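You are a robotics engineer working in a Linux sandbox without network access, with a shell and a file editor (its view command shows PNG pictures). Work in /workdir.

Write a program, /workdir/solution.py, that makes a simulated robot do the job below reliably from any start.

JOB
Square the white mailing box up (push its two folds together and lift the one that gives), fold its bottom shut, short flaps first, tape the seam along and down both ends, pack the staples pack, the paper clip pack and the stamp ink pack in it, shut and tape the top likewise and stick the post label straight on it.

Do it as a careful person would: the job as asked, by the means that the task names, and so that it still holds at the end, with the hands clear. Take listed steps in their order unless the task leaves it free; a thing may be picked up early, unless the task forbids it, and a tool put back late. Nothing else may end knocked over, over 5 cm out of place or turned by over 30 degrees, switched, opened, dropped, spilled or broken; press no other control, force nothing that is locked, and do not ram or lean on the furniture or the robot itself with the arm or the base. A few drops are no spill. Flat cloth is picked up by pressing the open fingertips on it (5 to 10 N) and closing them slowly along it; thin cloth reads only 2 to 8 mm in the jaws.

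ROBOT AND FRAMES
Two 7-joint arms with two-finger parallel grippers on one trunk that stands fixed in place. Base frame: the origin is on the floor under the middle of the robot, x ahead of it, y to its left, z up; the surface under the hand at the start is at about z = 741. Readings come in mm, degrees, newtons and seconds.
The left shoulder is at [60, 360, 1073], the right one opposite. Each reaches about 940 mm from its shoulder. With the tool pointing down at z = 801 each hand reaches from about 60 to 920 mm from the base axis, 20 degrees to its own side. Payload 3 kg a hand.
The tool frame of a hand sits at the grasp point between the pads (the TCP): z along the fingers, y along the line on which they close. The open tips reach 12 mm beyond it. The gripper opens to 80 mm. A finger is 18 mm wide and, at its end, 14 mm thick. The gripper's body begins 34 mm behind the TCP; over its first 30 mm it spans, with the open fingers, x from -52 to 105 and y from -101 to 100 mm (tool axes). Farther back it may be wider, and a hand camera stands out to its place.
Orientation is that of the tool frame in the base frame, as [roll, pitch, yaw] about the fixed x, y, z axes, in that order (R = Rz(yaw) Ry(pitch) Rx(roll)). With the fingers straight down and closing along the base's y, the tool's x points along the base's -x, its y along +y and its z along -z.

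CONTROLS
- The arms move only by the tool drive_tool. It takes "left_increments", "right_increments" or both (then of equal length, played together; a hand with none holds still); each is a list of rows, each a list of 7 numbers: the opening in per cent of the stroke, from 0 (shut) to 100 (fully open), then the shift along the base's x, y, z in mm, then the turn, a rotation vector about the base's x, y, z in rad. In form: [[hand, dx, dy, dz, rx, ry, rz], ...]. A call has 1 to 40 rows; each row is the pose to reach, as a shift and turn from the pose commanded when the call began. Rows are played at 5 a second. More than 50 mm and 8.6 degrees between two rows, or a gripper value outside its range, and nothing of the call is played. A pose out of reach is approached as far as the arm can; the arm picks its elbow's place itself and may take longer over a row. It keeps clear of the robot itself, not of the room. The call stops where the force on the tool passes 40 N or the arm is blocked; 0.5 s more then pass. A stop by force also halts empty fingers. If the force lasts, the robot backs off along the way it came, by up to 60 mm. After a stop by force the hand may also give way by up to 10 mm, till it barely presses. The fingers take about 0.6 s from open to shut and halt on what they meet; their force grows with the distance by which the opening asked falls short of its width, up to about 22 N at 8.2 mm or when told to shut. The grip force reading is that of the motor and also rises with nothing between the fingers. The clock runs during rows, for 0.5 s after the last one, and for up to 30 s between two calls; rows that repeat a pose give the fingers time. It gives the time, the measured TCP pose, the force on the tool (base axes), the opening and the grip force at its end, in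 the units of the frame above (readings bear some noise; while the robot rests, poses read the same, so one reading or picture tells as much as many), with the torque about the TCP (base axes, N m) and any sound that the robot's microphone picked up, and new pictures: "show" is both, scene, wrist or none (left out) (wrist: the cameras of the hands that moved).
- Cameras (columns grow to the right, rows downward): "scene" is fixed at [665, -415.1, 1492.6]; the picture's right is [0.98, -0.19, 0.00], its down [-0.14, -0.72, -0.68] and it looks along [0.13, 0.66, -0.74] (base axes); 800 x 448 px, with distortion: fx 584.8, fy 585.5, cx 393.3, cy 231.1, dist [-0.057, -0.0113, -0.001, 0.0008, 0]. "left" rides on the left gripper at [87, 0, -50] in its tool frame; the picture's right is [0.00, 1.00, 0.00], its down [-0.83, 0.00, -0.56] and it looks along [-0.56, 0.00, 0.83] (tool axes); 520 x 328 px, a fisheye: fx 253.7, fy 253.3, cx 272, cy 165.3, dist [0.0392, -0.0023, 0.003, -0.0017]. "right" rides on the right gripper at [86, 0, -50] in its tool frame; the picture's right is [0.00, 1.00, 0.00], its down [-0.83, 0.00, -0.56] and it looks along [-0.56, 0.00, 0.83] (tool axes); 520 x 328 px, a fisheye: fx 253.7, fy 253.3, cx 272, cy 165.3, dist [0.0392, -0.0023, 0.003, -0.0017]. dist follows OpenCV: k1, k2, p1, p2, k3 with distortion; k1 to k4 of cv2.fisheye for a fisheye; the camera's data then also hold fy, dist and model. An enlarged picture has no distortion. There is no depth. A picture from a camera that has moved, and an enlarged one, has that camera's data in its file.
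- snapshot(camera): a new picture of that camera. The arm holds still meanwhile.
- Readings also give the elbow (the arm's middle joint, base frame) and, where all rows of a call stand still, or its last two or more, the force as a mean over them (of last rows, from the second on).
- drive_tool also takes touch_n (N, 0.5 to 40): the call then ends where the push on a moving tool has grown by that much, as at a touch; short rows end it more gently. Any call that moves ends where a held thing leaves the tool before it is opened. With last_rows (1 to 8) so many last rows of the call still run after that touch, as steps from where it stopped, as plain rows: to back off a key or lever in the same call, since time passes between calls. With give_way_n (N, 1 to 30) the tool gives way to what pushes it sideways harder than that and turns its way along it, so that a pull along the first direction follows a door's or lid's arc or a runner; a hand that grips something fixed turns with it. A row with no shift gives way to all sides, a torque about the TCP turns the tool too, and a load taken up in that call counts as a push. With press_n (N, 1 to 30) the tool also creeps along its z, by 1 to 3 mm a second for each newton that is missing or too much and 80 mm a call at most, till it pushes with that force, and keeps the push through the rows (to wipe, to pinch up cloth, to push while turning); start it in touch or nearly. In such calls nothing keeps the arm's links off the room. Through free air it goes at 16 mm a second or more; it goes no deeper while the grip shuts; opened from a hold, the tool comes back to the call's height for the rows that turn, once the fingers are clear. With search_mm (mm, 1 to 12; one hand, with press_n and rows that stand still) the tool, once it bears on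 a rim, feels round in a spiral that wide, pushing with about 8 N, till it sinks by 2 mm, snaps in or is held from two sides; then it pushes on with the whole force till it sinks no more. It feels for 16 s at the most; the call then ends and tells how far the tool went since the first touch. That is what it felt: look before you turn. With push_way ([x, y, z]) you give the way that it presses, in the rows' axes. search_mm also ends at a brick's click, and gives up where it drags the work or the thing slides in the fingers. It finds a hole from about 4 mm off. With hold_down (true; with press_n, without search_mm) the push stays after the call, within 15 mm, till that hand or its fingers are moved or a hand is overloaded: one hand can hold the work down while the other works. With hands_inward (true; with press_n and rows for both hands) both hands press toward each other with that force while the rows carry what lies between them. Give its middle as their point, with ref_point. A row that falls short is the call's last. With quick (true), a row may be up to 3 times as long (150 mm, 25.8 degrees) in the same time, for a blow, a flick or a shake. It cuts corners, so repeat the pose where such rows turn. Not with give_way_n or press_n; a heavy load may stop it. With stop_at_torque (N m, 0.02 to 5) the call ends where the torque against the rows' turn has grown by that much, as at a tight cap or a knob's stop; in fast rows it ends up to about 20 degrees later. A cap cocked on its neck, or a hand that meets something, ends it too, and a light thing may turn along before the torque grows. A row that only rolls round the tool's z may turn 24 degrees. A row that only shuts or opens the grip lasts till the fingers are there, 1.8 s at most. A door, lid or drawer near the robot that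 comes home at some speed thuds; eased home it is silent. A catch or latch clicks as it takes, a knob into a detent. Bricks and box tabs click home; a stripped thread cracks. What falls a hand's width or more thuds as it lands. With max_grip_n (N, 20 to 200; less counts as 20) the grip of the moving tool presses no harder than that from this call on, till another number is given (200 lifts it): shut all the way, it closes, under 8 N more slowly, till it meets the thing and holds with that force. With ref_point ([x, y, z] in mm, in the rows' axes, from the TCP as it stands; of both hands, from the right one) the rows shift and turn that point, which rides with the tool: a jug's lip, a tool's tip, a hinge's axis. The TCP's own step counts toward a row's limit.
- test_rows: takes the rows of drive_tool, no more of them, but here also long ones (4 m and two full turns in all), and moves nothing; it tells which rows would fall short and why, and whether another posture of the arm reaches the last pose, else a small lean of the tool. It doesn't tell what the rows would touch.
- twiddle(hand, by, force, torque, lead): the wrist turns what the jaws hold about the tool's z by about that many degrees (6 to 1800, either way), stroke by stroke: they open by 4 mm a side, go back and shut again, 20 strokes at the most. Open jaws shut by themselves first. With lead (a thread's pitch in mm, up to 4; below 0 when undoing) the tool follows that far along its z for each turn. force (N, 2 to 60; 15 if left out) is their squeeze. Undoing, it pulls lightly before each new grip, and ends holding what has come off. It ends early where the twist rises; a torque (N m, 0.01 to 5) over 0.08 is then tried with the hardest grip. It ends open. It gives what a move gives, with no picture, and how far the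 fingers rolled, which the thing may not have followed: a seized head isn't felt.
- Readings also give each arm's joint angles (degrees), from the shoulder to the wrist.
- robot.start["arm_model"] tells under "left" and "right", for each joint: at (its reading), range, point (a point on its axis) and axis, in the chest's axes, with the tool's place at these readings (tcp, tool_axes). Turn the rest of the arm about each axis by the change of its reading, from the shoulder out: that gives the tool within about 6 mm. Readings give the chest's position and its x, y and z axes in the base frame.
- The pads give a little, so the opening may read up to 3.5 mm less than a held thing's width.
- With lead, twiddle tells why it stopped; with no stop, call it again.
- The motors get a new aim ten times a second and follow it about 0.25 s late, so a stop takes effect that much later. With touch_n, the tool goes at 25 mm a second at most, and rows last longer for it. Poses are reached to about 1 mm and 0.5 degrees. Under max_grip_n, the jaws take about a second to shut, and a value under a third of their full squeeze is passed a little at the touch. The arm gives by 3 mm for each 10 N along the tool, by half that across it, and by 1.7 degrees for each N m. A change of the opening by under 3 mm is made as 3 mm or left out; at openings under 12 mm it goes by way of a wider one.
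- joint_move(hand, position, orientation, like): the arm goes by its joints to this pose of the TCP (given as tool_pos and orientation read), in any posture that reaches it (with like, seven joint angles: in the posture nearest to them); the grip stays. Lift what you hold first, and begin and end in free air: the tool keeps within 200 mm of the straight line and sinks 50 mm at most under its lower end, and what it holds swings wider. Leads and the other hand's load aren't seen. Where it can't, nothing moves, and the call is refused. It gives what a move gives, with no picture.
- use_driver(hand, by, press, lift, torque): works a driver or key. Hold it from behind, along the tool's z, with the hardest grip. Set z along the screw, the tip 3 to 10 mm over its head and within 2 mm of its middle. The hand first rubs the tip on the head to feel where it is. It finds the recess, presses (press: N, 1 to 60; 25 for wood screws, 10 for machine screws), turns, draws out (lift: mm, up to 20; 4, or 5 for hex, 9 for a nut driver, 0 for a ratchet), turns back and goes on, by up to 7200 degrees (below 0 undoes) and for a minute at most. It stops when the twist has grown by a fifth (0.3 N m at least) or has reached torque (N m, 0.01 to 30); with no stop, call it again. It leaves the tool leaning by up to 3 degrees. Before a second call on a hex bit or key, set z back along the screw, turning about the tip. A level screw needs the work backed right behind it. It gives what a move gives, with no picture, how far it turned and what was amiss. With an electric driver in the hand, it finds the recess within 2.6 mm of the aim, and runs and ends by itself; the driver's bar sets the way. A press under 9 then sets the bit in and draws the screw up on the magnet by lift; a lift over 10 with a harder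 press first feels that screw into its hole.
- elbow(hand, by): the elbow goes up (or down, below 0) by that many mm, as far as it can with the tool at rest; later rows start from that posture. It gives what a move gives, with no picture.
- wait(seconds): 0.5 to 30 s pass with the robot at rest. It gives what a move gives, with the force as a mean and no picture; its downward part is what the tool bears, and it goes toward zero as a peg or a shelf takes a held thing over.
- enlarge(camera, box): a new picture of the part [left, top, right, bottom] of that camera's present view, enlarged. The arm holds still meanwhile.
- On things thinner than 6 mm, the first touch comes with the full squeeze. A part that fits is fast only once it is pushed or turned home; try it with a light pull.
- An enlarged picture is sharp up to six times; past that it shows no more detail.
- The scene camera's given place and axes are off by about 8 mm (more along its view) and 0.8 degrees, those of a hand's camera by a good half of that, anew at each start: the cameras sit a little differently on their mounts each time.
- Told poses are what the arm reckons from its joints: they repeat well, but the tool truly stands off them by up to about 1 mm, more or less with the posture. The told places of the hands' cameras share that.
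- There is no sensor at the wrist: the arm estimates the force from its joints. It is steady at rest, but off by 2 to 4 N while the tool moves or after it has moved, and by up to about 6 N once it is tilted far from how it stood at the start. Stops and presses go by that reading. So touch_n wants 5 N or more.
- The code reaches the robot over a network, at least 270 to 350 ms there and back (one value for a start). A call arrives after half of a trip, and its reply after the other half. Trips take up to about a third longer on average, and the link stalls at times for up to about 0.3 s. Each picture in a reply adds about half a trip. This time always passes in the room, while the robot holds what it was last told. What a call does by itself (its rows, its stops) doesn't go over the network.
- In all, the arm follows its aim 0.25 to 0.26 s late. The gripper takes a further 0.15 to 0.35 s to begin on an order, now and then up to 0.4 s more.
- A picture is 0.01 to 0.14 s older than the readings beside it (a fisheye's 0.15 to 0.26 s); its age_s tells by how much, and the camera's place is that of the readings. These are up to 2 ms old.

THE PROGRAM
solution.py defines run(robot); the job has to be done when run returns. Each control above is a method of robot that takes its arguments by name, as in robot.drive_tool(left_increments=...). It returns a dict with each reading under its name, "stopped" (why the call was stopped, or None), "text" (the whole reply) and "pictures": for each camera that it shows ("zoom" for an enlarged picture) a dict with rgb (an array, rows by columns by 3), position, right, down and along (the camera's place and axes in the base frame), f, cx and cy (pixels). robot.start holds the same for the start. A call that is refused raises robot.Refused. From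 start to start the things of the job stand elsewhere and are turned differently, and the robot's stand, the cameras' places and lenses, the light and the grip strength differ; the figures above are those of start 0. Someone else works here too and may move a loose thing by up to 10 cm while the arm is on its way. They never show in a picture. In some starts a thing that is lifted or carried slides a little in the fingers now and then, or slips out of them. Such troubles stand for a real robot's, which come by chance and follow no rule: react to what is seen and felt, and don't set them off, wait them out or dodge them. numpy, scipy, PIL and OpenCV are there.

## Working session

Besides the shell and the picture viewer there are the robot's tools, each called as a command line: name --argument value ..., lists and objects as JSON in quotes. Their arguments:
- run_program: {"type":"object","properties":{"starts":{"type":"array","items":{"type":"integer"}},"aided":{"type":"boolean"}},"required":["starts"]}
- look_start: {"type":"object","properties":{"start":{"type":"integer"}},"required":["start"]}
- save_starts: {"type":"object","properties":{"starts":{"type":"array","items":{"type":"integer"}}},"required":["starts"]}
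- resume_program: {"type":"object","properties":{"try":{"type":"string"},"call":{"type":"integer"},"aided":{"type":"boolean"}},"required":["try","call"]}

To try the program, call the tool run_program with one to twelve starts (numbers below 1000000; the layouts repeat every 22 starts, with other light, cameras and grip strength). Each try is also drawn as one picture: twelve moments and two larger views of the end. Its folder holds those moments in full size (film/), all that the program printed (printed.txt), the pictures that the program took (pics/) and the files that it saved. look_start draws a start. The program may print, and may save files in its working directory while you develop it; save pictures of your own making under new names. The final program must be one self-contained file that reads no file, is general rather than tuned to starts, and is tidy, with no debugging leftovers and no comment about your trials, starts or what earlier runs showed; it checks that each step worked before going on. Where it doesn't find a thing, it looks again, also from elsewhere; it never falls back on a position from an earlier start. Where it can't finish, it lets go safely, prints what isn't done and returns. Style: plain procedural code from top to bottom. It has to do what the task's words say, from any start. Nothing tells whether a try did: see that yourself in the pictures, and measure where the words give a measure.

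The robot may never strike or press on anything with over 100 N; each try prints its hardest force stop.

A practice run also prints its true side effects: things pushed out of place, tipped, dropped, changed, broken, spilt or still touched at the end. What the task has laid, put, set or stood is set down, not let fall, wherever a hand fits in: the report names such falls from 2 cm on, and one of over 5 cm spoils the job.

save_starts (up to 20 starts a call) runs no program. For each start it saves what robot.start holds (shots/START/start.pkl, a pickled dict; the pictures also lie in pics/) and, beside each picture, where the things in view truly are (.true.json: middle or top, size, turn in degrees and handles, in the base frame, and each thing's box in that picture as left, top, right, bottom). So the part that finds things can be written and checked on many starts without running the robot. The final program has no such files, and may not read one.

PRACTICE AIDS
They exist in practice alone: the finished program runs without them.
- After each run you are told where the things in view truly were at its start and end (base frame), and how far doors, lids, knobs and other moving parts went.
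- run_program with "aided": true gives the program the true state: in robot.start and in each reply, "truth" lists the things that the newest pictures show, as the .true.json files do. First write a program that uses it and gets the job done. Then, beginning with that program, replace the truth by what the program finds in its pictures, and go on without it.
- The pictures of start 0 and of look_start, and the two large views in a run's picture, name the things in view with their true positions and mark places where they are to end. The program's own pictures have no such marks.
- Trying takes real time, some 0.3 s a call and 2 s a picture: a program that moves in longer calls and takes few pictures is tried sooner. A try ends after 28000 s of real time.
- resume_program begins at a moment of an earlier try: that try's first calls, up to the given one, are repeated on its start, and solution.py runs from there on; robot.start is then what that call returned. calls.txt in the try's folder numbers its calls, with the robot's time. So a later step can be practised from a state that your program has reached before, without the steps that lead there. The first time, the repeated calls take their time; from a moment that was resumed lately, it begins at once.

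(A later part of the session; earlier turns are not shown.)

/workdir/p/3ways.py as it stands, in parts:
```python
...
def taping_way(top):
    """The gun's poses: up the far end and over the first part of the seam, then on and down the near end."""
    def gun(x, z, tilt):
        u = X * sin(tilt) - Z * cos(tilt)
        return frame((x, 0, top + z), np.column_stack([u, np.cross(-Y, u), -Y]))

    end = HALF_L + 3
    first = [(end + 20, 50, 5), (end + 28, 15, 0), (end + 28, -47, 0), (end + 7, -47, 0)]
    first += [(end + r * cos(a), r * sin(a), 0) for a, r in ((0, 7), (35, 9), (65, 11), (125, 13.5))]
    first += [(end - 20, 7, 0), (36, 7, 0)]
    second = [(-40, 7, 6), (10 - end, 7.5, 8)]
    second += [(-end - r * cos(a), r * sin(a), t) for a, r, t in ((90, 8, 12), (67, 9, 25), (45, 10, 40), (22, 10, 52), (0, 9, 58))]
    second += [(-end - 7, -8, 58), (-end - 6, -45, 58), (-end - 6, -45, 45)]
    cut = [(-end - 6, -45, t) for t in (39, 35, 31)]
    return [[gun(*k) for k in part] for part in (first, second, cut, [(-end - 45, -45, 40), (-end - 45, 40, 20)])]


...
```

```bash
cd /workdir && cat p/dev.py p/devtruth.py b.py dry.py o2.py tile.py x.py off.py; grep -n "def project" -A28 src/base.py
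```

```text
# ---- DEV ----
import pickle, base64, zlib, traceback, time
np.set_printoptions(precision=1, suppress=True, linewidth=200)
D = {"calls": 0, "T": {}, "n": 0, "t0": time.time()}
def log(*a, loud=False):
    if loud or D.get("dry"): print(*a)
    with open("log.txt", "a") as f: print(D["calls"], *a, file=f)
def extra(reply):
    return " | ".join(l for l in reply["text"].split("\n") if not l.startswith(("clock", "left_", "right_", "chest")) and "joints allow" not in l and "so far" not in l)
def st(tag="", hands=HANDS):
    r = S["last"]
    print(tag, " ".join("%s %s F%s w%.1f" % (h[0].upper(), np.array(r[h + "_tool_pos"]), force(h), width(h)) for h in hands), extra(r)[:200])
def gs(B):
    G = inv(B) @ measured("right") @ inv(GUN_HOLD); C = inv(B) @ S["aim"]["right"] @ inv(GUN_HOLD)
    print(" gun cmd", C[:3, 3], "is", G[:3, 3], "F", force("right") @ B[:3, :3], "FL", force("left") @ B[:3, :3], "w", width("right"), extra(S["last"])[:50])
def truth():
    return D["T"]
def take_truth(r):
    for t in r.get("truth") or []:
        D["T"][t["name"].replace("white mailing ", "")] = dict(t, call=D["calls"])
def fresh():
    return {k: t for k, t in D["T"].items() if t["call"] >= D.get("moved", 0)}
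def angles():
    return " ".join("%s=%.0f" % ("".join(w[:2] if w in ("back", "bottom") else w[0] for w in k.split()[1:]), t["now"]) for k, t in sorted(fresh().items(), key=lambda k: k[0].split()[2:] + k[0].split()) if "now" in t and abs(t["now"]) > 2.5)
class Logged:
    def __init__(s, robot): s.robot = robot
    def __getattr__(s, k):
        f = getattr(s.robot, k)
        if k in ("start", "Refused"): return f
        def call(**a):
            D["calls"] += 1
            if k not in ("snapshot", "enlarge"): D["moved"] = D["calls"]
            r = f(**a); take_truth(r)
            x = extra(r)
            if k in ("drive_tool", "joint_move") and (r["stopped"] and "touch_n" not in a or "heard" in x and x.replace("rip", "").replace("heard:", "").strip(" ,|")): print("  !", D["calls"], k, x[:220])
            return r
        return call
_begin = begin
def begin(robot):
    _begin(Logged(robot)); take_truth(robot.start)
    if RESUME:
        s, d = pickle.loads(zlib.decompress(base64.b64decode(RESUME))); S.update(s); D.update(d, t0=time.time())
def dev_skip(i, words):
    if i < D.get("step", 0) or i > LAST: return True
    D["step"] = i
    print("==", i, words, "call", D["calls"], "clock %.0f real %.0f cpu %.0f" % (S["last"]["clock"], time.time() - D["t0"], time.process_time()))
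    pickle.dump(({k: v for k, v in S.items() if k not in ("robot", "last")}, D), open("state%d.pkl" % i, "wb"))
def dev_fail():
    print("".join(traceback.format_exc().splitlines(True)[1:-2:1])[-900:]); st("at call %d" % D["calls"]); pictures(["left", "right", "scene"]); print(angles())
def true_pose(name):
    T = fresh(); zt = D["zt"]
    if name == "box":
        if "box" not in T and S["form"]["stance"] == "lying" and "box back wall" in T:
            b = T["box back wall"]; ax = -np.array(b["axis"]); F = frame([*b["centre"][:2], zt], rot(Z, heading(ax)))
            return F @ frame(153 * cos(180 - b["now"]) * Y)
        if "box" not in T: return None
        b = T["box"]; c = np.array(b["centre"]); stance = S["form"]["stance"]
        if stance == "lying": return frame([*c[:2], zt], rot(Z, b["yaw"] + 90))
        n = rot(Z, b["yaw"]) @ Y if stance != "on end" else S["at"]["box"][:3, 1]
        if stance == "on end":
            ax = [np.array(t["axis"]) for k, t in T.items() if k.endswith("wall") and "axis" in t]
            if ax: n = np.cross(Z, ax[0])
        ref = np.array(T["box back wall"]["centre"]) if "box back wall" in T else S["at"]["box"][:3, 3]
        n = unit(n) * np.sign(n @ (ref - c))
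        m = (c + T["box back wall"]["centre"]) / 2 if "box back wall" in T else c + 77 * n
        F = frame([*m[:2], zt], rot(Z, heading(n) + 90))
        return F @ frame(R=rot(Z, 180 * (F[:3, 0] @ S["at"]["box"][:3, 0] < 0)))
    key = {"tape gun": "red tape gun", "label": "post label", "board": "order board"}.get(name, name)
    if key not in T: return None
    t = T[key]; c = t["centre"]
    if name == "tape gun": return frame([*c[:2], zt + 29], rot(Z, t["yaw"])) @ frame((141.5, -50.5, 0))
    if name == "label": return frame([*c[:2], zt + 75], rot(Z, t["yaw"] + 90)) @ frame((-50, 0, 0))
    if name == "board": return frame([*c[:2], zt], rot(Z, t["yaw"] + 90))
    return frame([*c[:2], t["foot_top_z"][0] + 0.3], rot(Z, t["yaw"] + 90 * (name == "paper clip pack")))
def true_form():
    T = fresh(); form = dict(S["form"], upper=list(S["form"]["upper"]))
    if form["stance"] == "lying":
        for k, s in (("box left wall", 1), ("box right wall", 1), ("box back wall", -1)):
            if k in T: form["shear"] = 90 + s * (T[k]["now"] - 90)
    elif form["stance"] != "on end":
        F = true_pose("box")
        for k, t in T.items():
            if k.endswith("bottom flap" if form["stance"] == "standing" else "top flap") and F is not None:
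                form["upper"][int(round(heading(at(inv(F), t["pivot"])) / 90) + 1) % 4] = t["now"]
    return form
def record(kind, name, pics, **more):
    D["n"] += 1
    P = [dict(p, rgb=cv2.imencode(".png", p["rgb"])[1]) for p in pics]
    P = [{k: v for k, v in p.items() if not (isinstance(v, np.ndarray) and v.size > 1e4 and k != "rgb") and k != "maps"} for p in P]
    pickle.dump(dict(kind=kind, name=name, pics=P, S={k: v for k, v in S.items() if k not in ("robot", "last")}, last={k: v for k, v in S["last"].items() if k not in ("pictures", "truth")},
                     T=fresh(), pose=true_pose(name) if name and "zt" in D else None, form=true_form() if "form" in S and "zt" in D else None, step=D.get("step"), call=D["calls"], zt=D.get("zt"), **more), open("rec%03d.pkl" % D["n"], "wb"))
def sync():
    S["aim"] = {h: measured(h) for h in HANDS}; S["grip"] = {h: width(h) for h in HANDS}
def pictures(cameras):
    return [dict(note(S["robot"].snapshot(camera=c))["pictures"][c], name=c) for c in cameras]
def locate(name, hands, kind="locate"):
    record(kind, name, pictures([*hands, "scene"]))
    F = true_pose(name)
    if F is None: print("  no truth for", name); return True
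    print("  %s %s off %s %.1f" % (kind, name, at(inv(S["at"][name]), F[:3, 3])[:2], heading((inv(S["at"][name]) @ F)[:3, 0])), angles() if name == "box" and kind == "locate" else "")
    if name == "box": S["form"] = true_form()
    put(name, F)
    return True
def still_there(name, hands):
    F = S["at"][name]; locate(name, hands, "check")
    return gap(F, S["at"][name])[0] < 12
def survey():
    i = np.argmin([np.linalg.norm(np.array(b) - S["last"]["left_tool_pos"]) for b in BOXES])
    zt = D["zt"] = D["T"]["staples pack"]["foot_top_z"][0] - 8
    Rm = np.array(ROOMS[i]); Rm[2, 3] = zt
    record("start", None, [dict(p, name=c) for c, p in S["robot"].start["pictures"].items()])
    S["form"] = dict(stance="lying", shear=2, upper=[0, 0, 0, 0], lower=0)
    for name in ("table", "room"): put(name, Rm @ frame((530, 555, 0)))
    put("board", Rm @ frame((844, 259, 0)))
    put("box", true_pose("box"))
    pics = []
    middle = at(S["at"]["box"], -75 * Y)
    for hand in HANDS: park(hand)
    for hand in HANDS:
        pics += pictures([hand])
        for azimuth, far, slope in ((-85, 320, 68), (-30, 270, 50), (20, 330, 50)):
            view(hand, middle + 40 * SIDE[hand] * Y, heading(middle) + azimuth * SIDE[hand], far, slope)
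            pics += pictures([hand])
        park(hand)
    record("calib", "box", pics + pictures(["scene"]), all=dict(D["T"]))
    D["moved"] = 0
    for name in ("tape gun", "label", *PACKS): put(name, true_pose(name))
# usage: b.py [final|truth|see] [last=N] [run step]
import sys,glob,re,pickle,base64,zlib,py_compile,os
open('/workdir/solution.py','w').write('def run(robot): print("BUILD FAILED")\n'); a=sys.argv[1:]; mode=a.pop(0); last=99
if a and a[0].startswith('last='): last=int(a.pop(0)[5:])
s="".join(open(f).read() for f in sorted(glob.glob('/workdir/p/[0-9]*.py')) if mode!='truth' or os.path.basename(f)[0] not in '56')
if mode=='final': s="".join(l for l in s.splitlines(True) if not l.rstrip().endswith('# DEV'))
else:
    res=None
    if a:
        d=glob.glob('/workdir/runs/%03d_*'%int(a[0]))[0]; raw=open(d+'/state%s.pkl'%a[1],'rb').read(); res=base64.b64encode(zlib.compress(raw))
        print("resume",os.path.basename(d),"call",pickle.loads(raw)[1]["calls"])
    dev=open('/workdir/p/dev.py').read()+"RESUME=%r\nLAST=%d\n"%(res,last)
    if mode=='truth':
        exec(open('/workdir/o2.py').read().replace("[0-9]*","[12]*"))
        dev+="ROOMS=%r\nBOXES=%r\n"%(ROOMS,[[float(v) for v in start(i)["left_tool_pos"]] for i in range(22)])+open('/workdir/p/devtruth.py').read()
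    k=s.index("STEPS = ["); s=s[:k]+dev+"\n\n"+s[k:]
open('/workdir/solution.py','w').write(s); py_compile.compile('/workdir/solution.py',doraise=True)
import os; os.environ['OMP_NUM_THREADS']='1'; os.environ['OPENBLAS_NUM_THREADS']='1'
import sys,io,contextlib,json,glob
exec(compile(open('/workdir/solution.py').read(),'/workdir/solution.py','exec'))
_o=open('/workdir/off.py').read(); exec(_o[_o.index('def truths'):_o.index("exec(open('/workdir/src/kin")])
from multiprocessing import Pool
class Fake:
    class Refused(Exception): pass
    def __init__(s,i):
        s.start=start(i); T=truths(i); s.worst={}
        for k in ("red tape gun","post label"):
            if k not in T:
                t=dict(truths(9)[k]); M=np.array(ROOMS[i])@inv(np.array(ROOMS[9])); T[k]=dict(t,centre=at(M,t["centre"]),yaw=t["yaw"]+heading(M[:3,0]))
        s.start["truth"]=list(T.values()); s.r={k:v for k,v in s.start.items() if k not in("truth",)}; s.r["text"]="snap"
    def set(s,h,q):
        T=chain(h,q)[0][0]; s.r.update({h+"_joint angles":q,h+"_tool_pos":T[:3,3],h+"_orientation":Rotation.from_matrix(T[:3,:3]).as_euler("xyz",degrees=True)})
    def joint_move(s,hand,like,**k): s.set(hand,np.array(like)); s.r["stopped"]=None; return dict(s.r)
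    def drive_tool(s,**k):
        s.r["text"]="snap"; s.r["stopped"]=None
        hs=[h for h in HANDS if h+"_increments" in k]
        for j in range(len(k[hs[0]+"_increments"])):
            for h in hs:
                row=k[h+"_increments"][j]; A=S["aim"][h]; T=frame(A[:3,3]+row[1:4],Rotation.from_rotvec(row[4:]).as_matrix()@A[:3,:3])
                if "touch_n" in k and T[2,3]<D["zt"]+12: s.r["stopped"]="touch"; return dict(s.r)
                q,m=solve(h,T,s.r[h+"_joint angles"],3); s.set(h,q[0])
                if m[0]>3: s.r["text"]="out of reach"
            if j%3==0:
                (P,r),(P2,r2)=[balls(h,s.r[h+"_joint angles"]) for h in HANDS]
                M=cdist(P[0],P2[0])-r2-r[:,None]; W=[(M.min(),"arms%d,%d"%np.unravel_index(M.argmin(),M.shape))]+[((distance(p[0],b)-rr).min(),n[:7]) for p,rr in((P,r),(P2,r2)) for n,b in S["solids"].items() if n=="room" or (n in("tape gun","label","staples pack","stamp ink pack") and D["step"] not in (6,10,11,12,16,17))]
                for d,n in W:
                    if d<-4.5*(n[:4]=="arms"):
                        fs=[f for f in traceback.extract_stack() if f.filename.endswith("solution.py") and f.name not in("call","move","go","run","grip")]
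                        key="%d %s"%(D["step"],n); v=(round(d),"%d%s"%(fs[0].lineno,"".join("/"+f.name[:6] for f in fs[1:]))); s.worst[key]=min(s.worst.get(key,v),v)
        return dict(s.r)
    def wait(s,**k): return dict(s.r)
    def snapshot(s,**k): return dict(s.r)
def record(*a,**k): pass
def locate(*a): return True
def still_there(*a): return True
_grip=grip
def grip(h,mm):
    _grip(h,mm); return mm+4 if mm else 22
def f(i):
    os.chdir('/tmp'); S.clear(); D.clear(); D.update(dry=1,calls=0,T={},n=0,t0=time.time()); o=io.StringIO(); R=Fake(i); t=time.time()
    with contextlib.redirect_stdout(o):
        try: run(R)
        except Exception: print("Stopped crash",traceback.format_exc()[-700:].replace("\n"," "))
    o=o.getvalue(); open('/tmp/dry%d.txt'%i,'w').write(o); L=o.split("\n")
    rooms=[int(l.split()[-1]) for l in L if l.startswith("travel")]
    return "%2d step %d room %d %s %s"%(i,D["step"],min(rooms),R.worst,[l for l in L if l.startswith("Stopped")])
if __name__=="__main__":
    for s in Pool(2).imap(f,[int(a) for a in sys.argv[1:]] or range(22)): print(s,flush=True)
import os; os.environ['OMP_NUM_THREADS']='1'; os.environ['OPENBLAS_NUM_THREADS']='1'
import json,glob,pickle,sys,time
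for f in sorted(glob.glob("/workdir/p/[0-9]*.py")): exec(compile(open(f).read().split("STEPS = [")[0],f,"exec"))
np.set_printoptions(precision=1, suppress=True, linewidth=200)
_o=open('/workdir/off.py').read(); exec(_o[_o.index('def load'):_o.index("exec(open('/workdir/src/kin")])
_dv=open('/workdir/src/dev.py').read(); exec(_dv[_dv.index('ROOMS='):_dv.index('def solid')])
_d=start(9); S.update(model=_d['arm_model'],chest=_d['chest position'],solids={},load={},grip={'left':60,'right':60},last=dict(_d))
def devroom(i):
    Rm=S["room"]=np.array(ROOMS[i])
    S["solids"]={"table":[block(Rm,[530,-640,-40],[1300,555,0])],"wall":[block(Rm,[-900,540,-800],[1500,900,1500])]}
    return Rm
import sys,glob,cv2,numpy as np,os
# usage: tile.py [-r run] [-c cols] [-w width] patterns...
a=sys.argv[1:]; run=sorted(glob.glob('/workdir/runs/*'),key=lambda p:int(os.path.basename(p).split('_')[0]))[-1]; cols=2; W=800; out='a'
while a and a[0] in('-r','-c','-w','-o'):
    if a[0]=='-r': run=glob.glob('/workdir/runs/%03d_*'%int(a[1]))[0]
    if a[0]=='-c': cols=int(a[1])
    if a[0]=='-w': W=int(a[1])
    if a[0]=='-o': out=a[1]
    a=a[2:]
fs=[]
for p in a or ['*']:
    if p=='film': fs+=sorted(glob.glob(run+'/film/*.png'))
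    elif p.startswith('/'): fs+=sorted(glob.glob(run+p))
    elif ':' in p:
        lo,hi=p.split(':'); fs+=[f for f in sorted(glob.glob(run+'/pics/*.png'))][int(lo) if lo else None:int(hi) if hi else None]
    else: fs+=[f for f in sorted(glob.glob(run+'/pics/*'+p+'*.png')) if '/000_' not in f]
m0=cv2.imread(fs[0]); H=int(W*m0.shape[0]/m0.shape[1]); ims=[]
for f in fs:
    m=cv2.imread(f); J=f[:-4]+".json"; m=m[::-1,::-1] if os.path.exists(J) and __import__("json").load(open(J))["down"][2]>0.3 else m; s=min(W/m.shape[1],H/m.shape[0]); m=cv2.resize(m,None,fx=s,fy=s,interpolation=cv2.INTER_AREA if s<1 else cv2.INTER_CUBIC)
    c=np.zeros((H,W,3),np.uint8); c[:m.shape[0],:m.shape[1]]=m[:H,:W]; c=(255*(c/255.)**0.8).astype(np.uint8); cv2.putText(c,os.path.basename(f)[:-4],(4,16),0,0.5,(0,255,255),1); ims.append(c)
while len(ims)%cols: ims.append(ims[0]*0)
cv2.imwrite('/workdir/v/%s.png'%out,np.vstack([np.hstack(ims[i:i+cols]) for i in range(0,len(ims),cols)])); print(run,len(fs))


def ends():
    F=facing(S["at"]["box"]); park("right")
    for p,az,sl in (((-113,0,70),-15,32),((113,0,80),-115,50)):
        try:
            view("left",at(F,p),heading(F[:3,0])+az,230,sl); pictures(["left"]); S["robot"].enlarge(camera="left",box=[140,85,400,249])
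        except Trouble as e: print(e)
STEPS[17]=("ends",ends)
import json,glob,pickle,sys,os
exec(open('/workdir/src/base.py').read())
np.set_printoptions(precision=1, suppress=True, linewidth=200)
def load(path):
    c=json.load(open(path[:-4]+'.json'))
    for k in ('position','right','down','along','dist'):
        if k in c: c[k]=np.array(c[k],float)
    c['rgb']=cv2.imread(path)[...,::-1].copy()
    return c
def pic(run,n):
    return load(glob.glob('/workdir/runs/%03d_*/pics/%03d_*.png'%(run,n))[0])
def ortho(cam,T,x0,x1,y0,y1,s=1):
    xs=np.arange(x0,x1,1/s); ys=np.arange(y1,y0,-1/s)
    G=np.stack(list(np.meshgrid(xs,ys))+[np.zeros((len(ys),len(xs)))],-1)
    uv=project(cam,at(T,G)).astype(np.float32)
    return cv2.remap(cam['rgb'],uv[...,0],uv[...,1],cv2.INTER_LINEAR)
def grid(m,x0,x1,y0,y1,s,d=20):
    m=m.copy()
    for x in range(int(np.ceil(x0/d))*d,x1,d):
        u=int((x-x0)*s); m[::4,u]=(255,255,0); cv2.putText(m,str(x),(u+2,12),0,0.35,(255,255,0),1)
    for y in range(int(np.ceil(y0/d))*d+d,y1,d):
        v=int((y1-y)*s); m[v,::4]=(255,255,0); cv2.putText(m,str(y),(2,v-2),0,0.35,(255,255,0),1)
    return m
def show(m,name='a'): cv2.imwrite('/workdir/v/%s.png'%name,m[...,::-1] if m.ndim==3 else m)
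def truths(i):
    T={}
    for c in ['scene','left','right']:
        for t in json.load(open(f'/workdir/shots/{i}/pics/000_{c}.true.json'))['things']: T[t['name'].replace('white mailing ','')]=t
    return T
def start(i): return pickle.load(open(f'/workdir/shots/{i}/start.pkl','rb'))
exec(open('/workdir/src/kin.py').read())
_d=start(9); S.update(model=_d['arm_model'],chest=_d['chest position'])

_dv=open('/workdir/src/dev.py').read(); exec(_dv[_dv.index('ROOMS='):])
S.update(solids={},load={},grip={'left':60,'right':60},last=dict(_d))
134:def project(cam, P):
135-    """Pixels of base-frame points."""
136-    q = (np.asarray(P, float) - cam["position"]) @ np.array([cam["right"], cam["down"], cam["along"]]).T
137-    k = cam.get("dist")
138-    if k is not None and cam.get("model") == "fisheye":
139-        r = np.hypot(q[..., 0], q[..., 1]) + 1e-9
140-        t = np.arctan2(r, q[..., 2])
141-        s = t * (1 + k[0] * t**2 + k[1] * t**4 + k[2] * t**6 + k[3] * t**8) / r
142-        s = np.where(t > 1.45, 1e3, s)
143-        u, v = q[..., 0] * s, q[..., 1] * s
144-    else:
145-        depth = np.maximum(q[..., 2], 1e-3)
146-        u, v = q[..., 0] / depth, q[..., 1] / depth
147-        if k is not None:
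148-            r2 = np.minimum(u * u + v * v, 1.5)
149-            s = 1 + k[0] * r2 + k[1] * r2**2 + k[4] * r2**3
150-            u, v = (u * s + 2 * k[2] * u * v + k[3] * (r2 + 2 * u * u),
151-                    v * s + k[2] * (r2 + 2 * v * v) + 2 * k[3] * u * v)
152-    return np.stack([cam["cx"] + cam["f"] * u, cam["cy"] + cam.get("fy", cam["f"]) * v], -1)
```

```bash
cd /workdir && python3 tile.py -r 58 -4: && ls runs | tail -8 && du -sh runs && df -h . | tail -1
```

```text
/workdir/runs/058_start9 4
051_start9
052_start9
053_start9
054_start9
055_start9
056_start9
057_start9
058_start9
513M	runs
/dev/vda        252G  2.0G   80G   3% /
```

View /workdir/v/a.png

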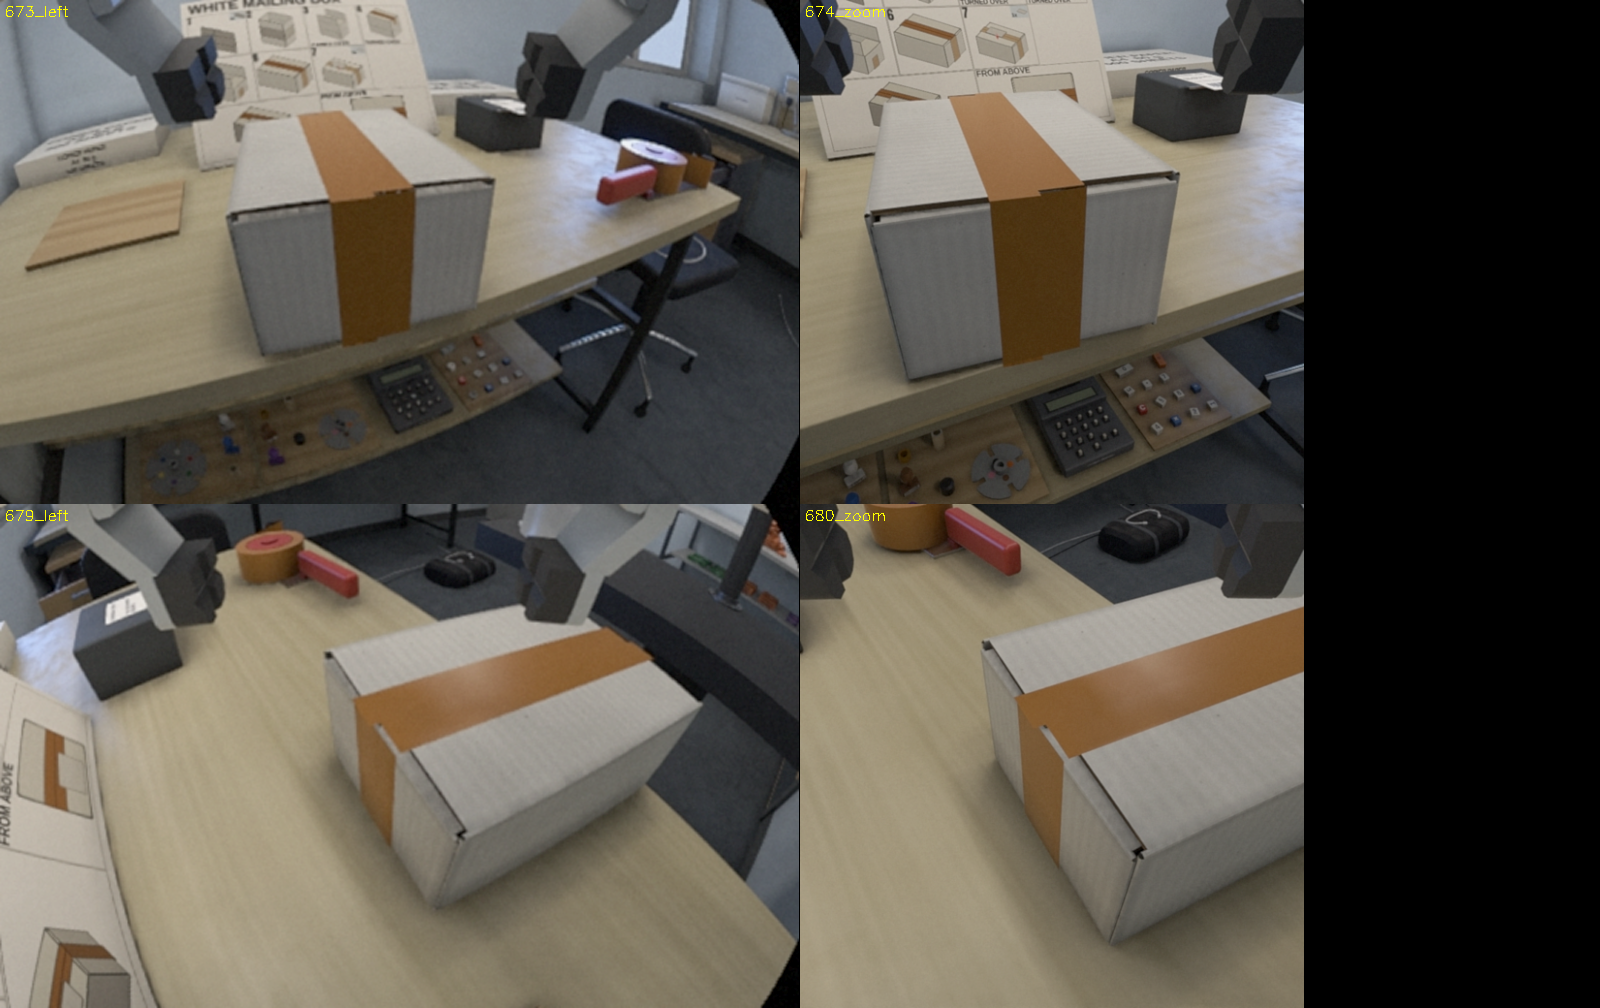

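```bash
cd /workdir && ls runs | head -12; ls runs/00[1-6]*/pics | head -60; cat runs/058*/printed.txt | tail -50
```

```text
003_start8
004_start9
005_start9
006_start9
007_start9
008_start9
009_start9
010_start9
011_start9
012_start9
013_start9
014_start9
runs/003_start8/pics:
000_left.json
000_left.png
000_right.json
000_right.png
000_scene.json
000_scene.png
001_zoom.json
001_zoom.png
002_zoom.json
002_zoom.png
003_zoom.json
003_zoom.png
004_zoom.json
004_zoom.png

runs/004_start9/pics:
000_left.json
000_left.png
000_right.json
000_right.png
000_scene.json
000_scene.png
002_right.json
002_right.png
003_zoom.json
003_zoom.png
006_right.json
006_right.png
007_zoom.json
007_zoom.png
009_right.json
009_right.png
010_zoom.json
010_zoom.png
012_zoom.json
012_zoom.png
013_zoom.json
013_zoom.png
014_zoom.json
014_zoom.png
015_zoom.json
015_zoom.png

runs/005_start9/pics:
000_left.json
000_left.png
000_right.json
000_right.png
000_scene.json
000_scene.png
002_zoom.json
002_zoom.png
004_zoom.json
004_zoom.png
007_zoom.json
007_zoom.png
010_zoom.json
010_zoom.png

== 16 tape the top call 536 clock 1036 real 0 cpu 1
  locate tape gun off [-1.   0.1] -0.0 
  check tape gun off [0. 0.] -0.0 
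  check box off [0. 0.] 0.0 
 gun cmd [120.  -0.  57.] is [126.1  -0.4  57. ] F [ 4.3  2.3 -1.8] FL [-6.9  2.2 27.8] w 22.1 heard: rip
 gun cmd [120.  -0. 104.] is [124.2  -0.8 103.7] F [ 3.2  1.9 -1. ] FL [-6.9  2.2 27.8] w 22.1 
 gun cmd [120.4  -0.  109.2] is [120.1   0.6 108.8] F [ 0.7  2.3 -0.7] FL [-7.   2.1 28.4] w 22.1 
 gun cmd [117.6  -0.  114. ] is [117.7   0.1 114.2] F [0.5 2.7 0. ] FL [-6.8  2.1 27.9] w 22.1 
 gun cmd [105.3  -0.  115.1] is [105.4   0.6 116.3] F [0.1 1.9 6.6] FL [-6.4  2.3 27.8] w 22.1 heard: rip
 gun cmd [ 93.  -0. 111.] is [ 93.    0.9 116.2] F [ 2.3  2.3 14. ] FL [-6.4  2.  27.9] w 22.1 heard: rip
 gun cmd [ 36.  -0. 111.] is [ 35.4   1.1 116.3] F [ 3.   1.6 15.5] FL [-6.3  2.  27.8] w 22.1 heard: rip, rip
 gun cmd [-40.  -0. 111.] is [-40.4   1.3 116.4] F [ 2.7  2.7 16.1] FL [-9.4  2.3 30.1] w 22.1 heard: rip, rip
 gun cmd [-103.    -0.   111.5] is [-101.4    1.9  116.2] F [ 3.2  2.2 17. ] FL [-9.2  2.2 30. ] w 22.1 heard: rip, rip
 gun cmd [-113.    0.  112.] is [-111.4    2.5  116.4] F [ 1.7  2.  12.6] FL [-9.4  2.  30. ] w 22.1 
 gun cmd [-116.5   -0.   112.3] is [-120.3    0.4  111.4] F [-0.8  2.3 -0.4] FL [-9.7  2.2 30.3] w 22.1 
 gun cmd [-120.1   -0.   111.1] is [-121.2    0.3  110.9] F [0.8 1.7 0.1] FL [-10.7   2.5  32. ] w 22.1 
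 gun cmd [-122.3    0.   107.7] is [-122.2    1.1  108.8] F [-0.8  1.9  3.9] FL [-9.4  2.1 30.7] w 22.1 
 gun cmd [-122.   -0.  104.] is [-126.2   -0.2  100.8] F [-2.9  1.8  0.6] FL [-8.3  1.4 30.1] w 22.1 heard: rip
 gun cmd [-120.   -0.   96.] is [-125.9    1.2   91.6] F [-4.9  0.5  0.4] FL [-7.9  1.7 30.6] w 22.1 
 gun cmd [-119.   -0.   59.] is [-124.8    1.1   54.8] F [-5.   1.6 -0.1] FL [-6.9  1.4 30. ] w 22.1 heard: rip
  ! 585 drive_tool heard: snap, rip, snap, rip
 gun cmd [-119.   -0.   59.] is [-123.5   -0.    56.3] F [-5.   0.8 -1.1] FL [-6.7  1.4 29.9] w 22.1 heard: snap, rip, snap, rip
  ! 586 drive_tool heard: snap
 gun cmd [-119.   -0.   59.] is [-126.1    0.2   56.4] F [-7.6  1.   1.3] FL [-6.1  1.7 29.6] w 22.1 heard: snap
refused it found no way there; nothing moved [-84.   26.  135.5 147.3  84.7 -10.2  60. ]
  locate box off [ 1.1 -0.4] 0.0 babof=90 batf=90 ftf=90 ltf=92 rtf=93 baw=92 lw=88 rw=88
== 17 ends call 607 clock 1171 real 183 cpu 3
```

```bash
cd /workdir && python3 tile.py -r 4 -c 3 -w 620 zoom
```

```text
/workdir/runs/004_start9 7
```

View /workdir/v/a.png

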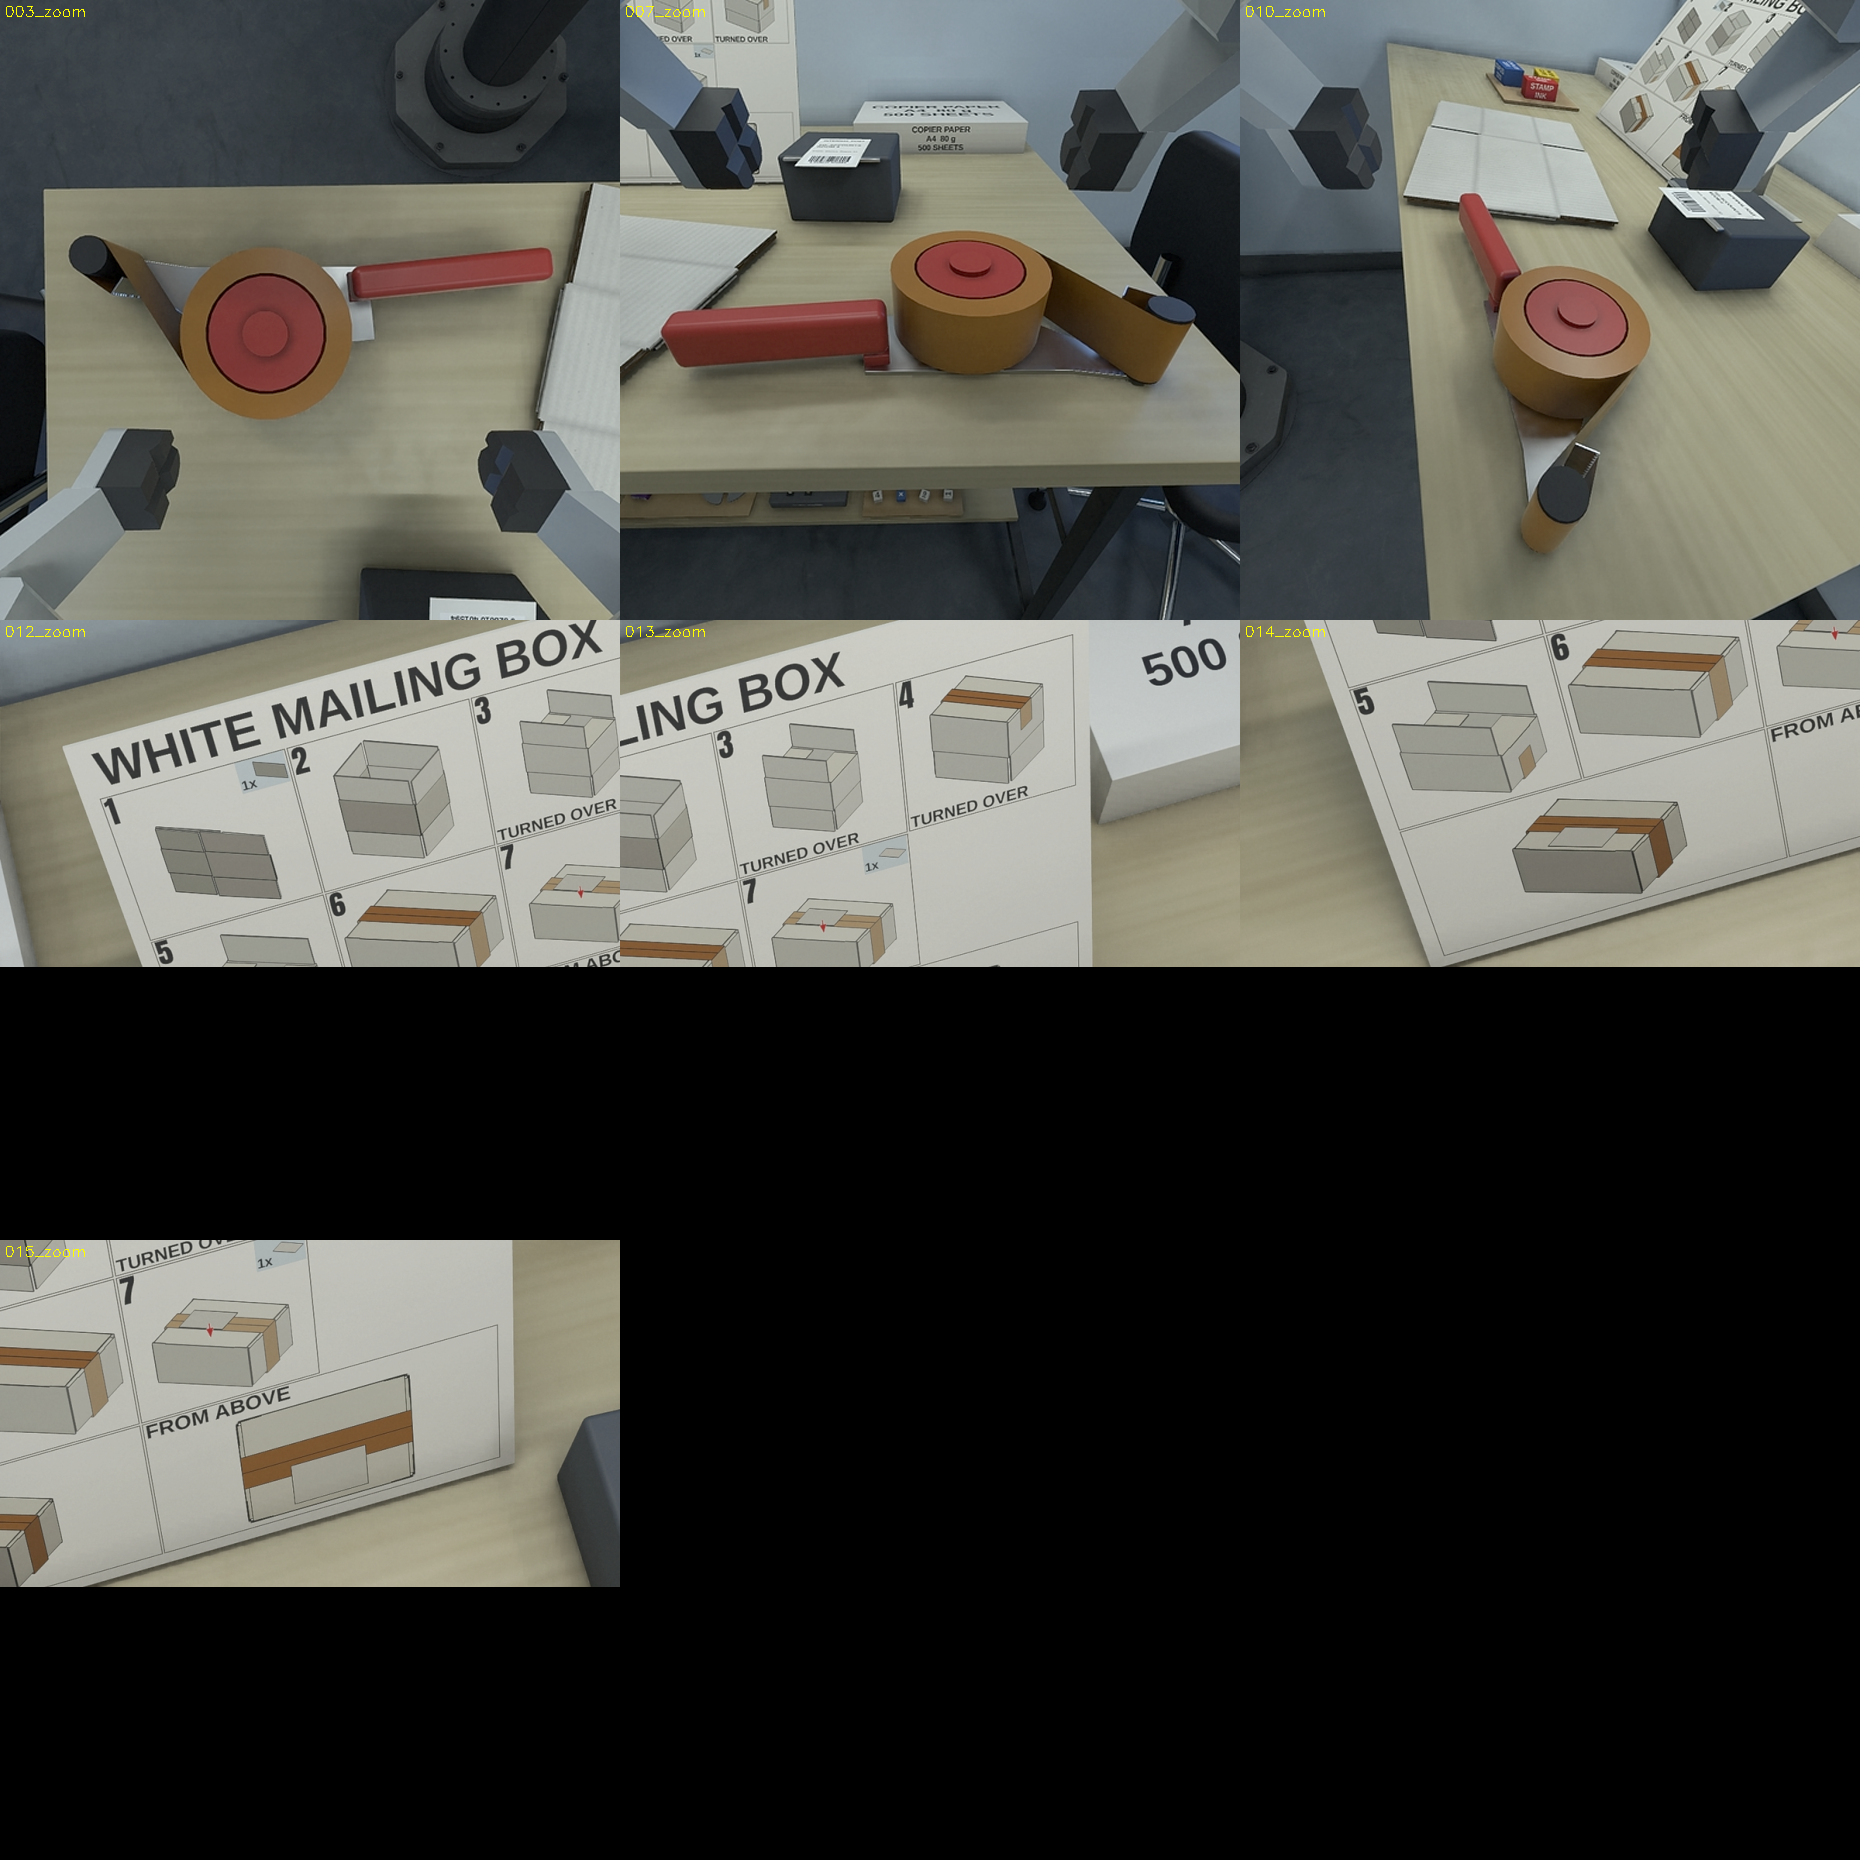

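```bash
cd /workdir && python3 - <<'E'
s=open('p/3ways.py').read()
s=s.replace("(end + 28, -47, 0), (end + 7, -47, 0)","(end + 28, -45, 0), (end + 7, -45, 0)").replace("-45, 58","-41, 58").replace("-45, 45","-41, 45").replace("-45, t)","-41, t)").replace("45, -45, 40","45, -41, 40")
open('p/3ways.py','w').write(s)
E
grep -n "\-41\|\-45" p/3ways.py; python3 b.py truth && echo ok
```

```text
63:    points = ((-45, 100), (-25, 48), (0, 42), (15, 28), (24, 10), (26, -5), (26, -18), (20, -28), (35 * sin(angle), 35 * cos(angle)),
112:    first = [(end + 20, 50, 5), (end + 28, 15, 0), (end + 28, -45, 0), (end + 7, -45, 0)]
117:    second += [(-end - 7, -8, 58), (-end - 6, -41, 58), (-end - 6, -41, 45)]
118:    cut = [(-end - 6, -41, t) for t in (39, 35, 31)]
119:    return [[gun(*k) for k in part] for part in (first, second, cut, [(-end - 45, -41, 40), (-end - 45, 40, 20)])]
ok
grep: warning: stray \ before -
```

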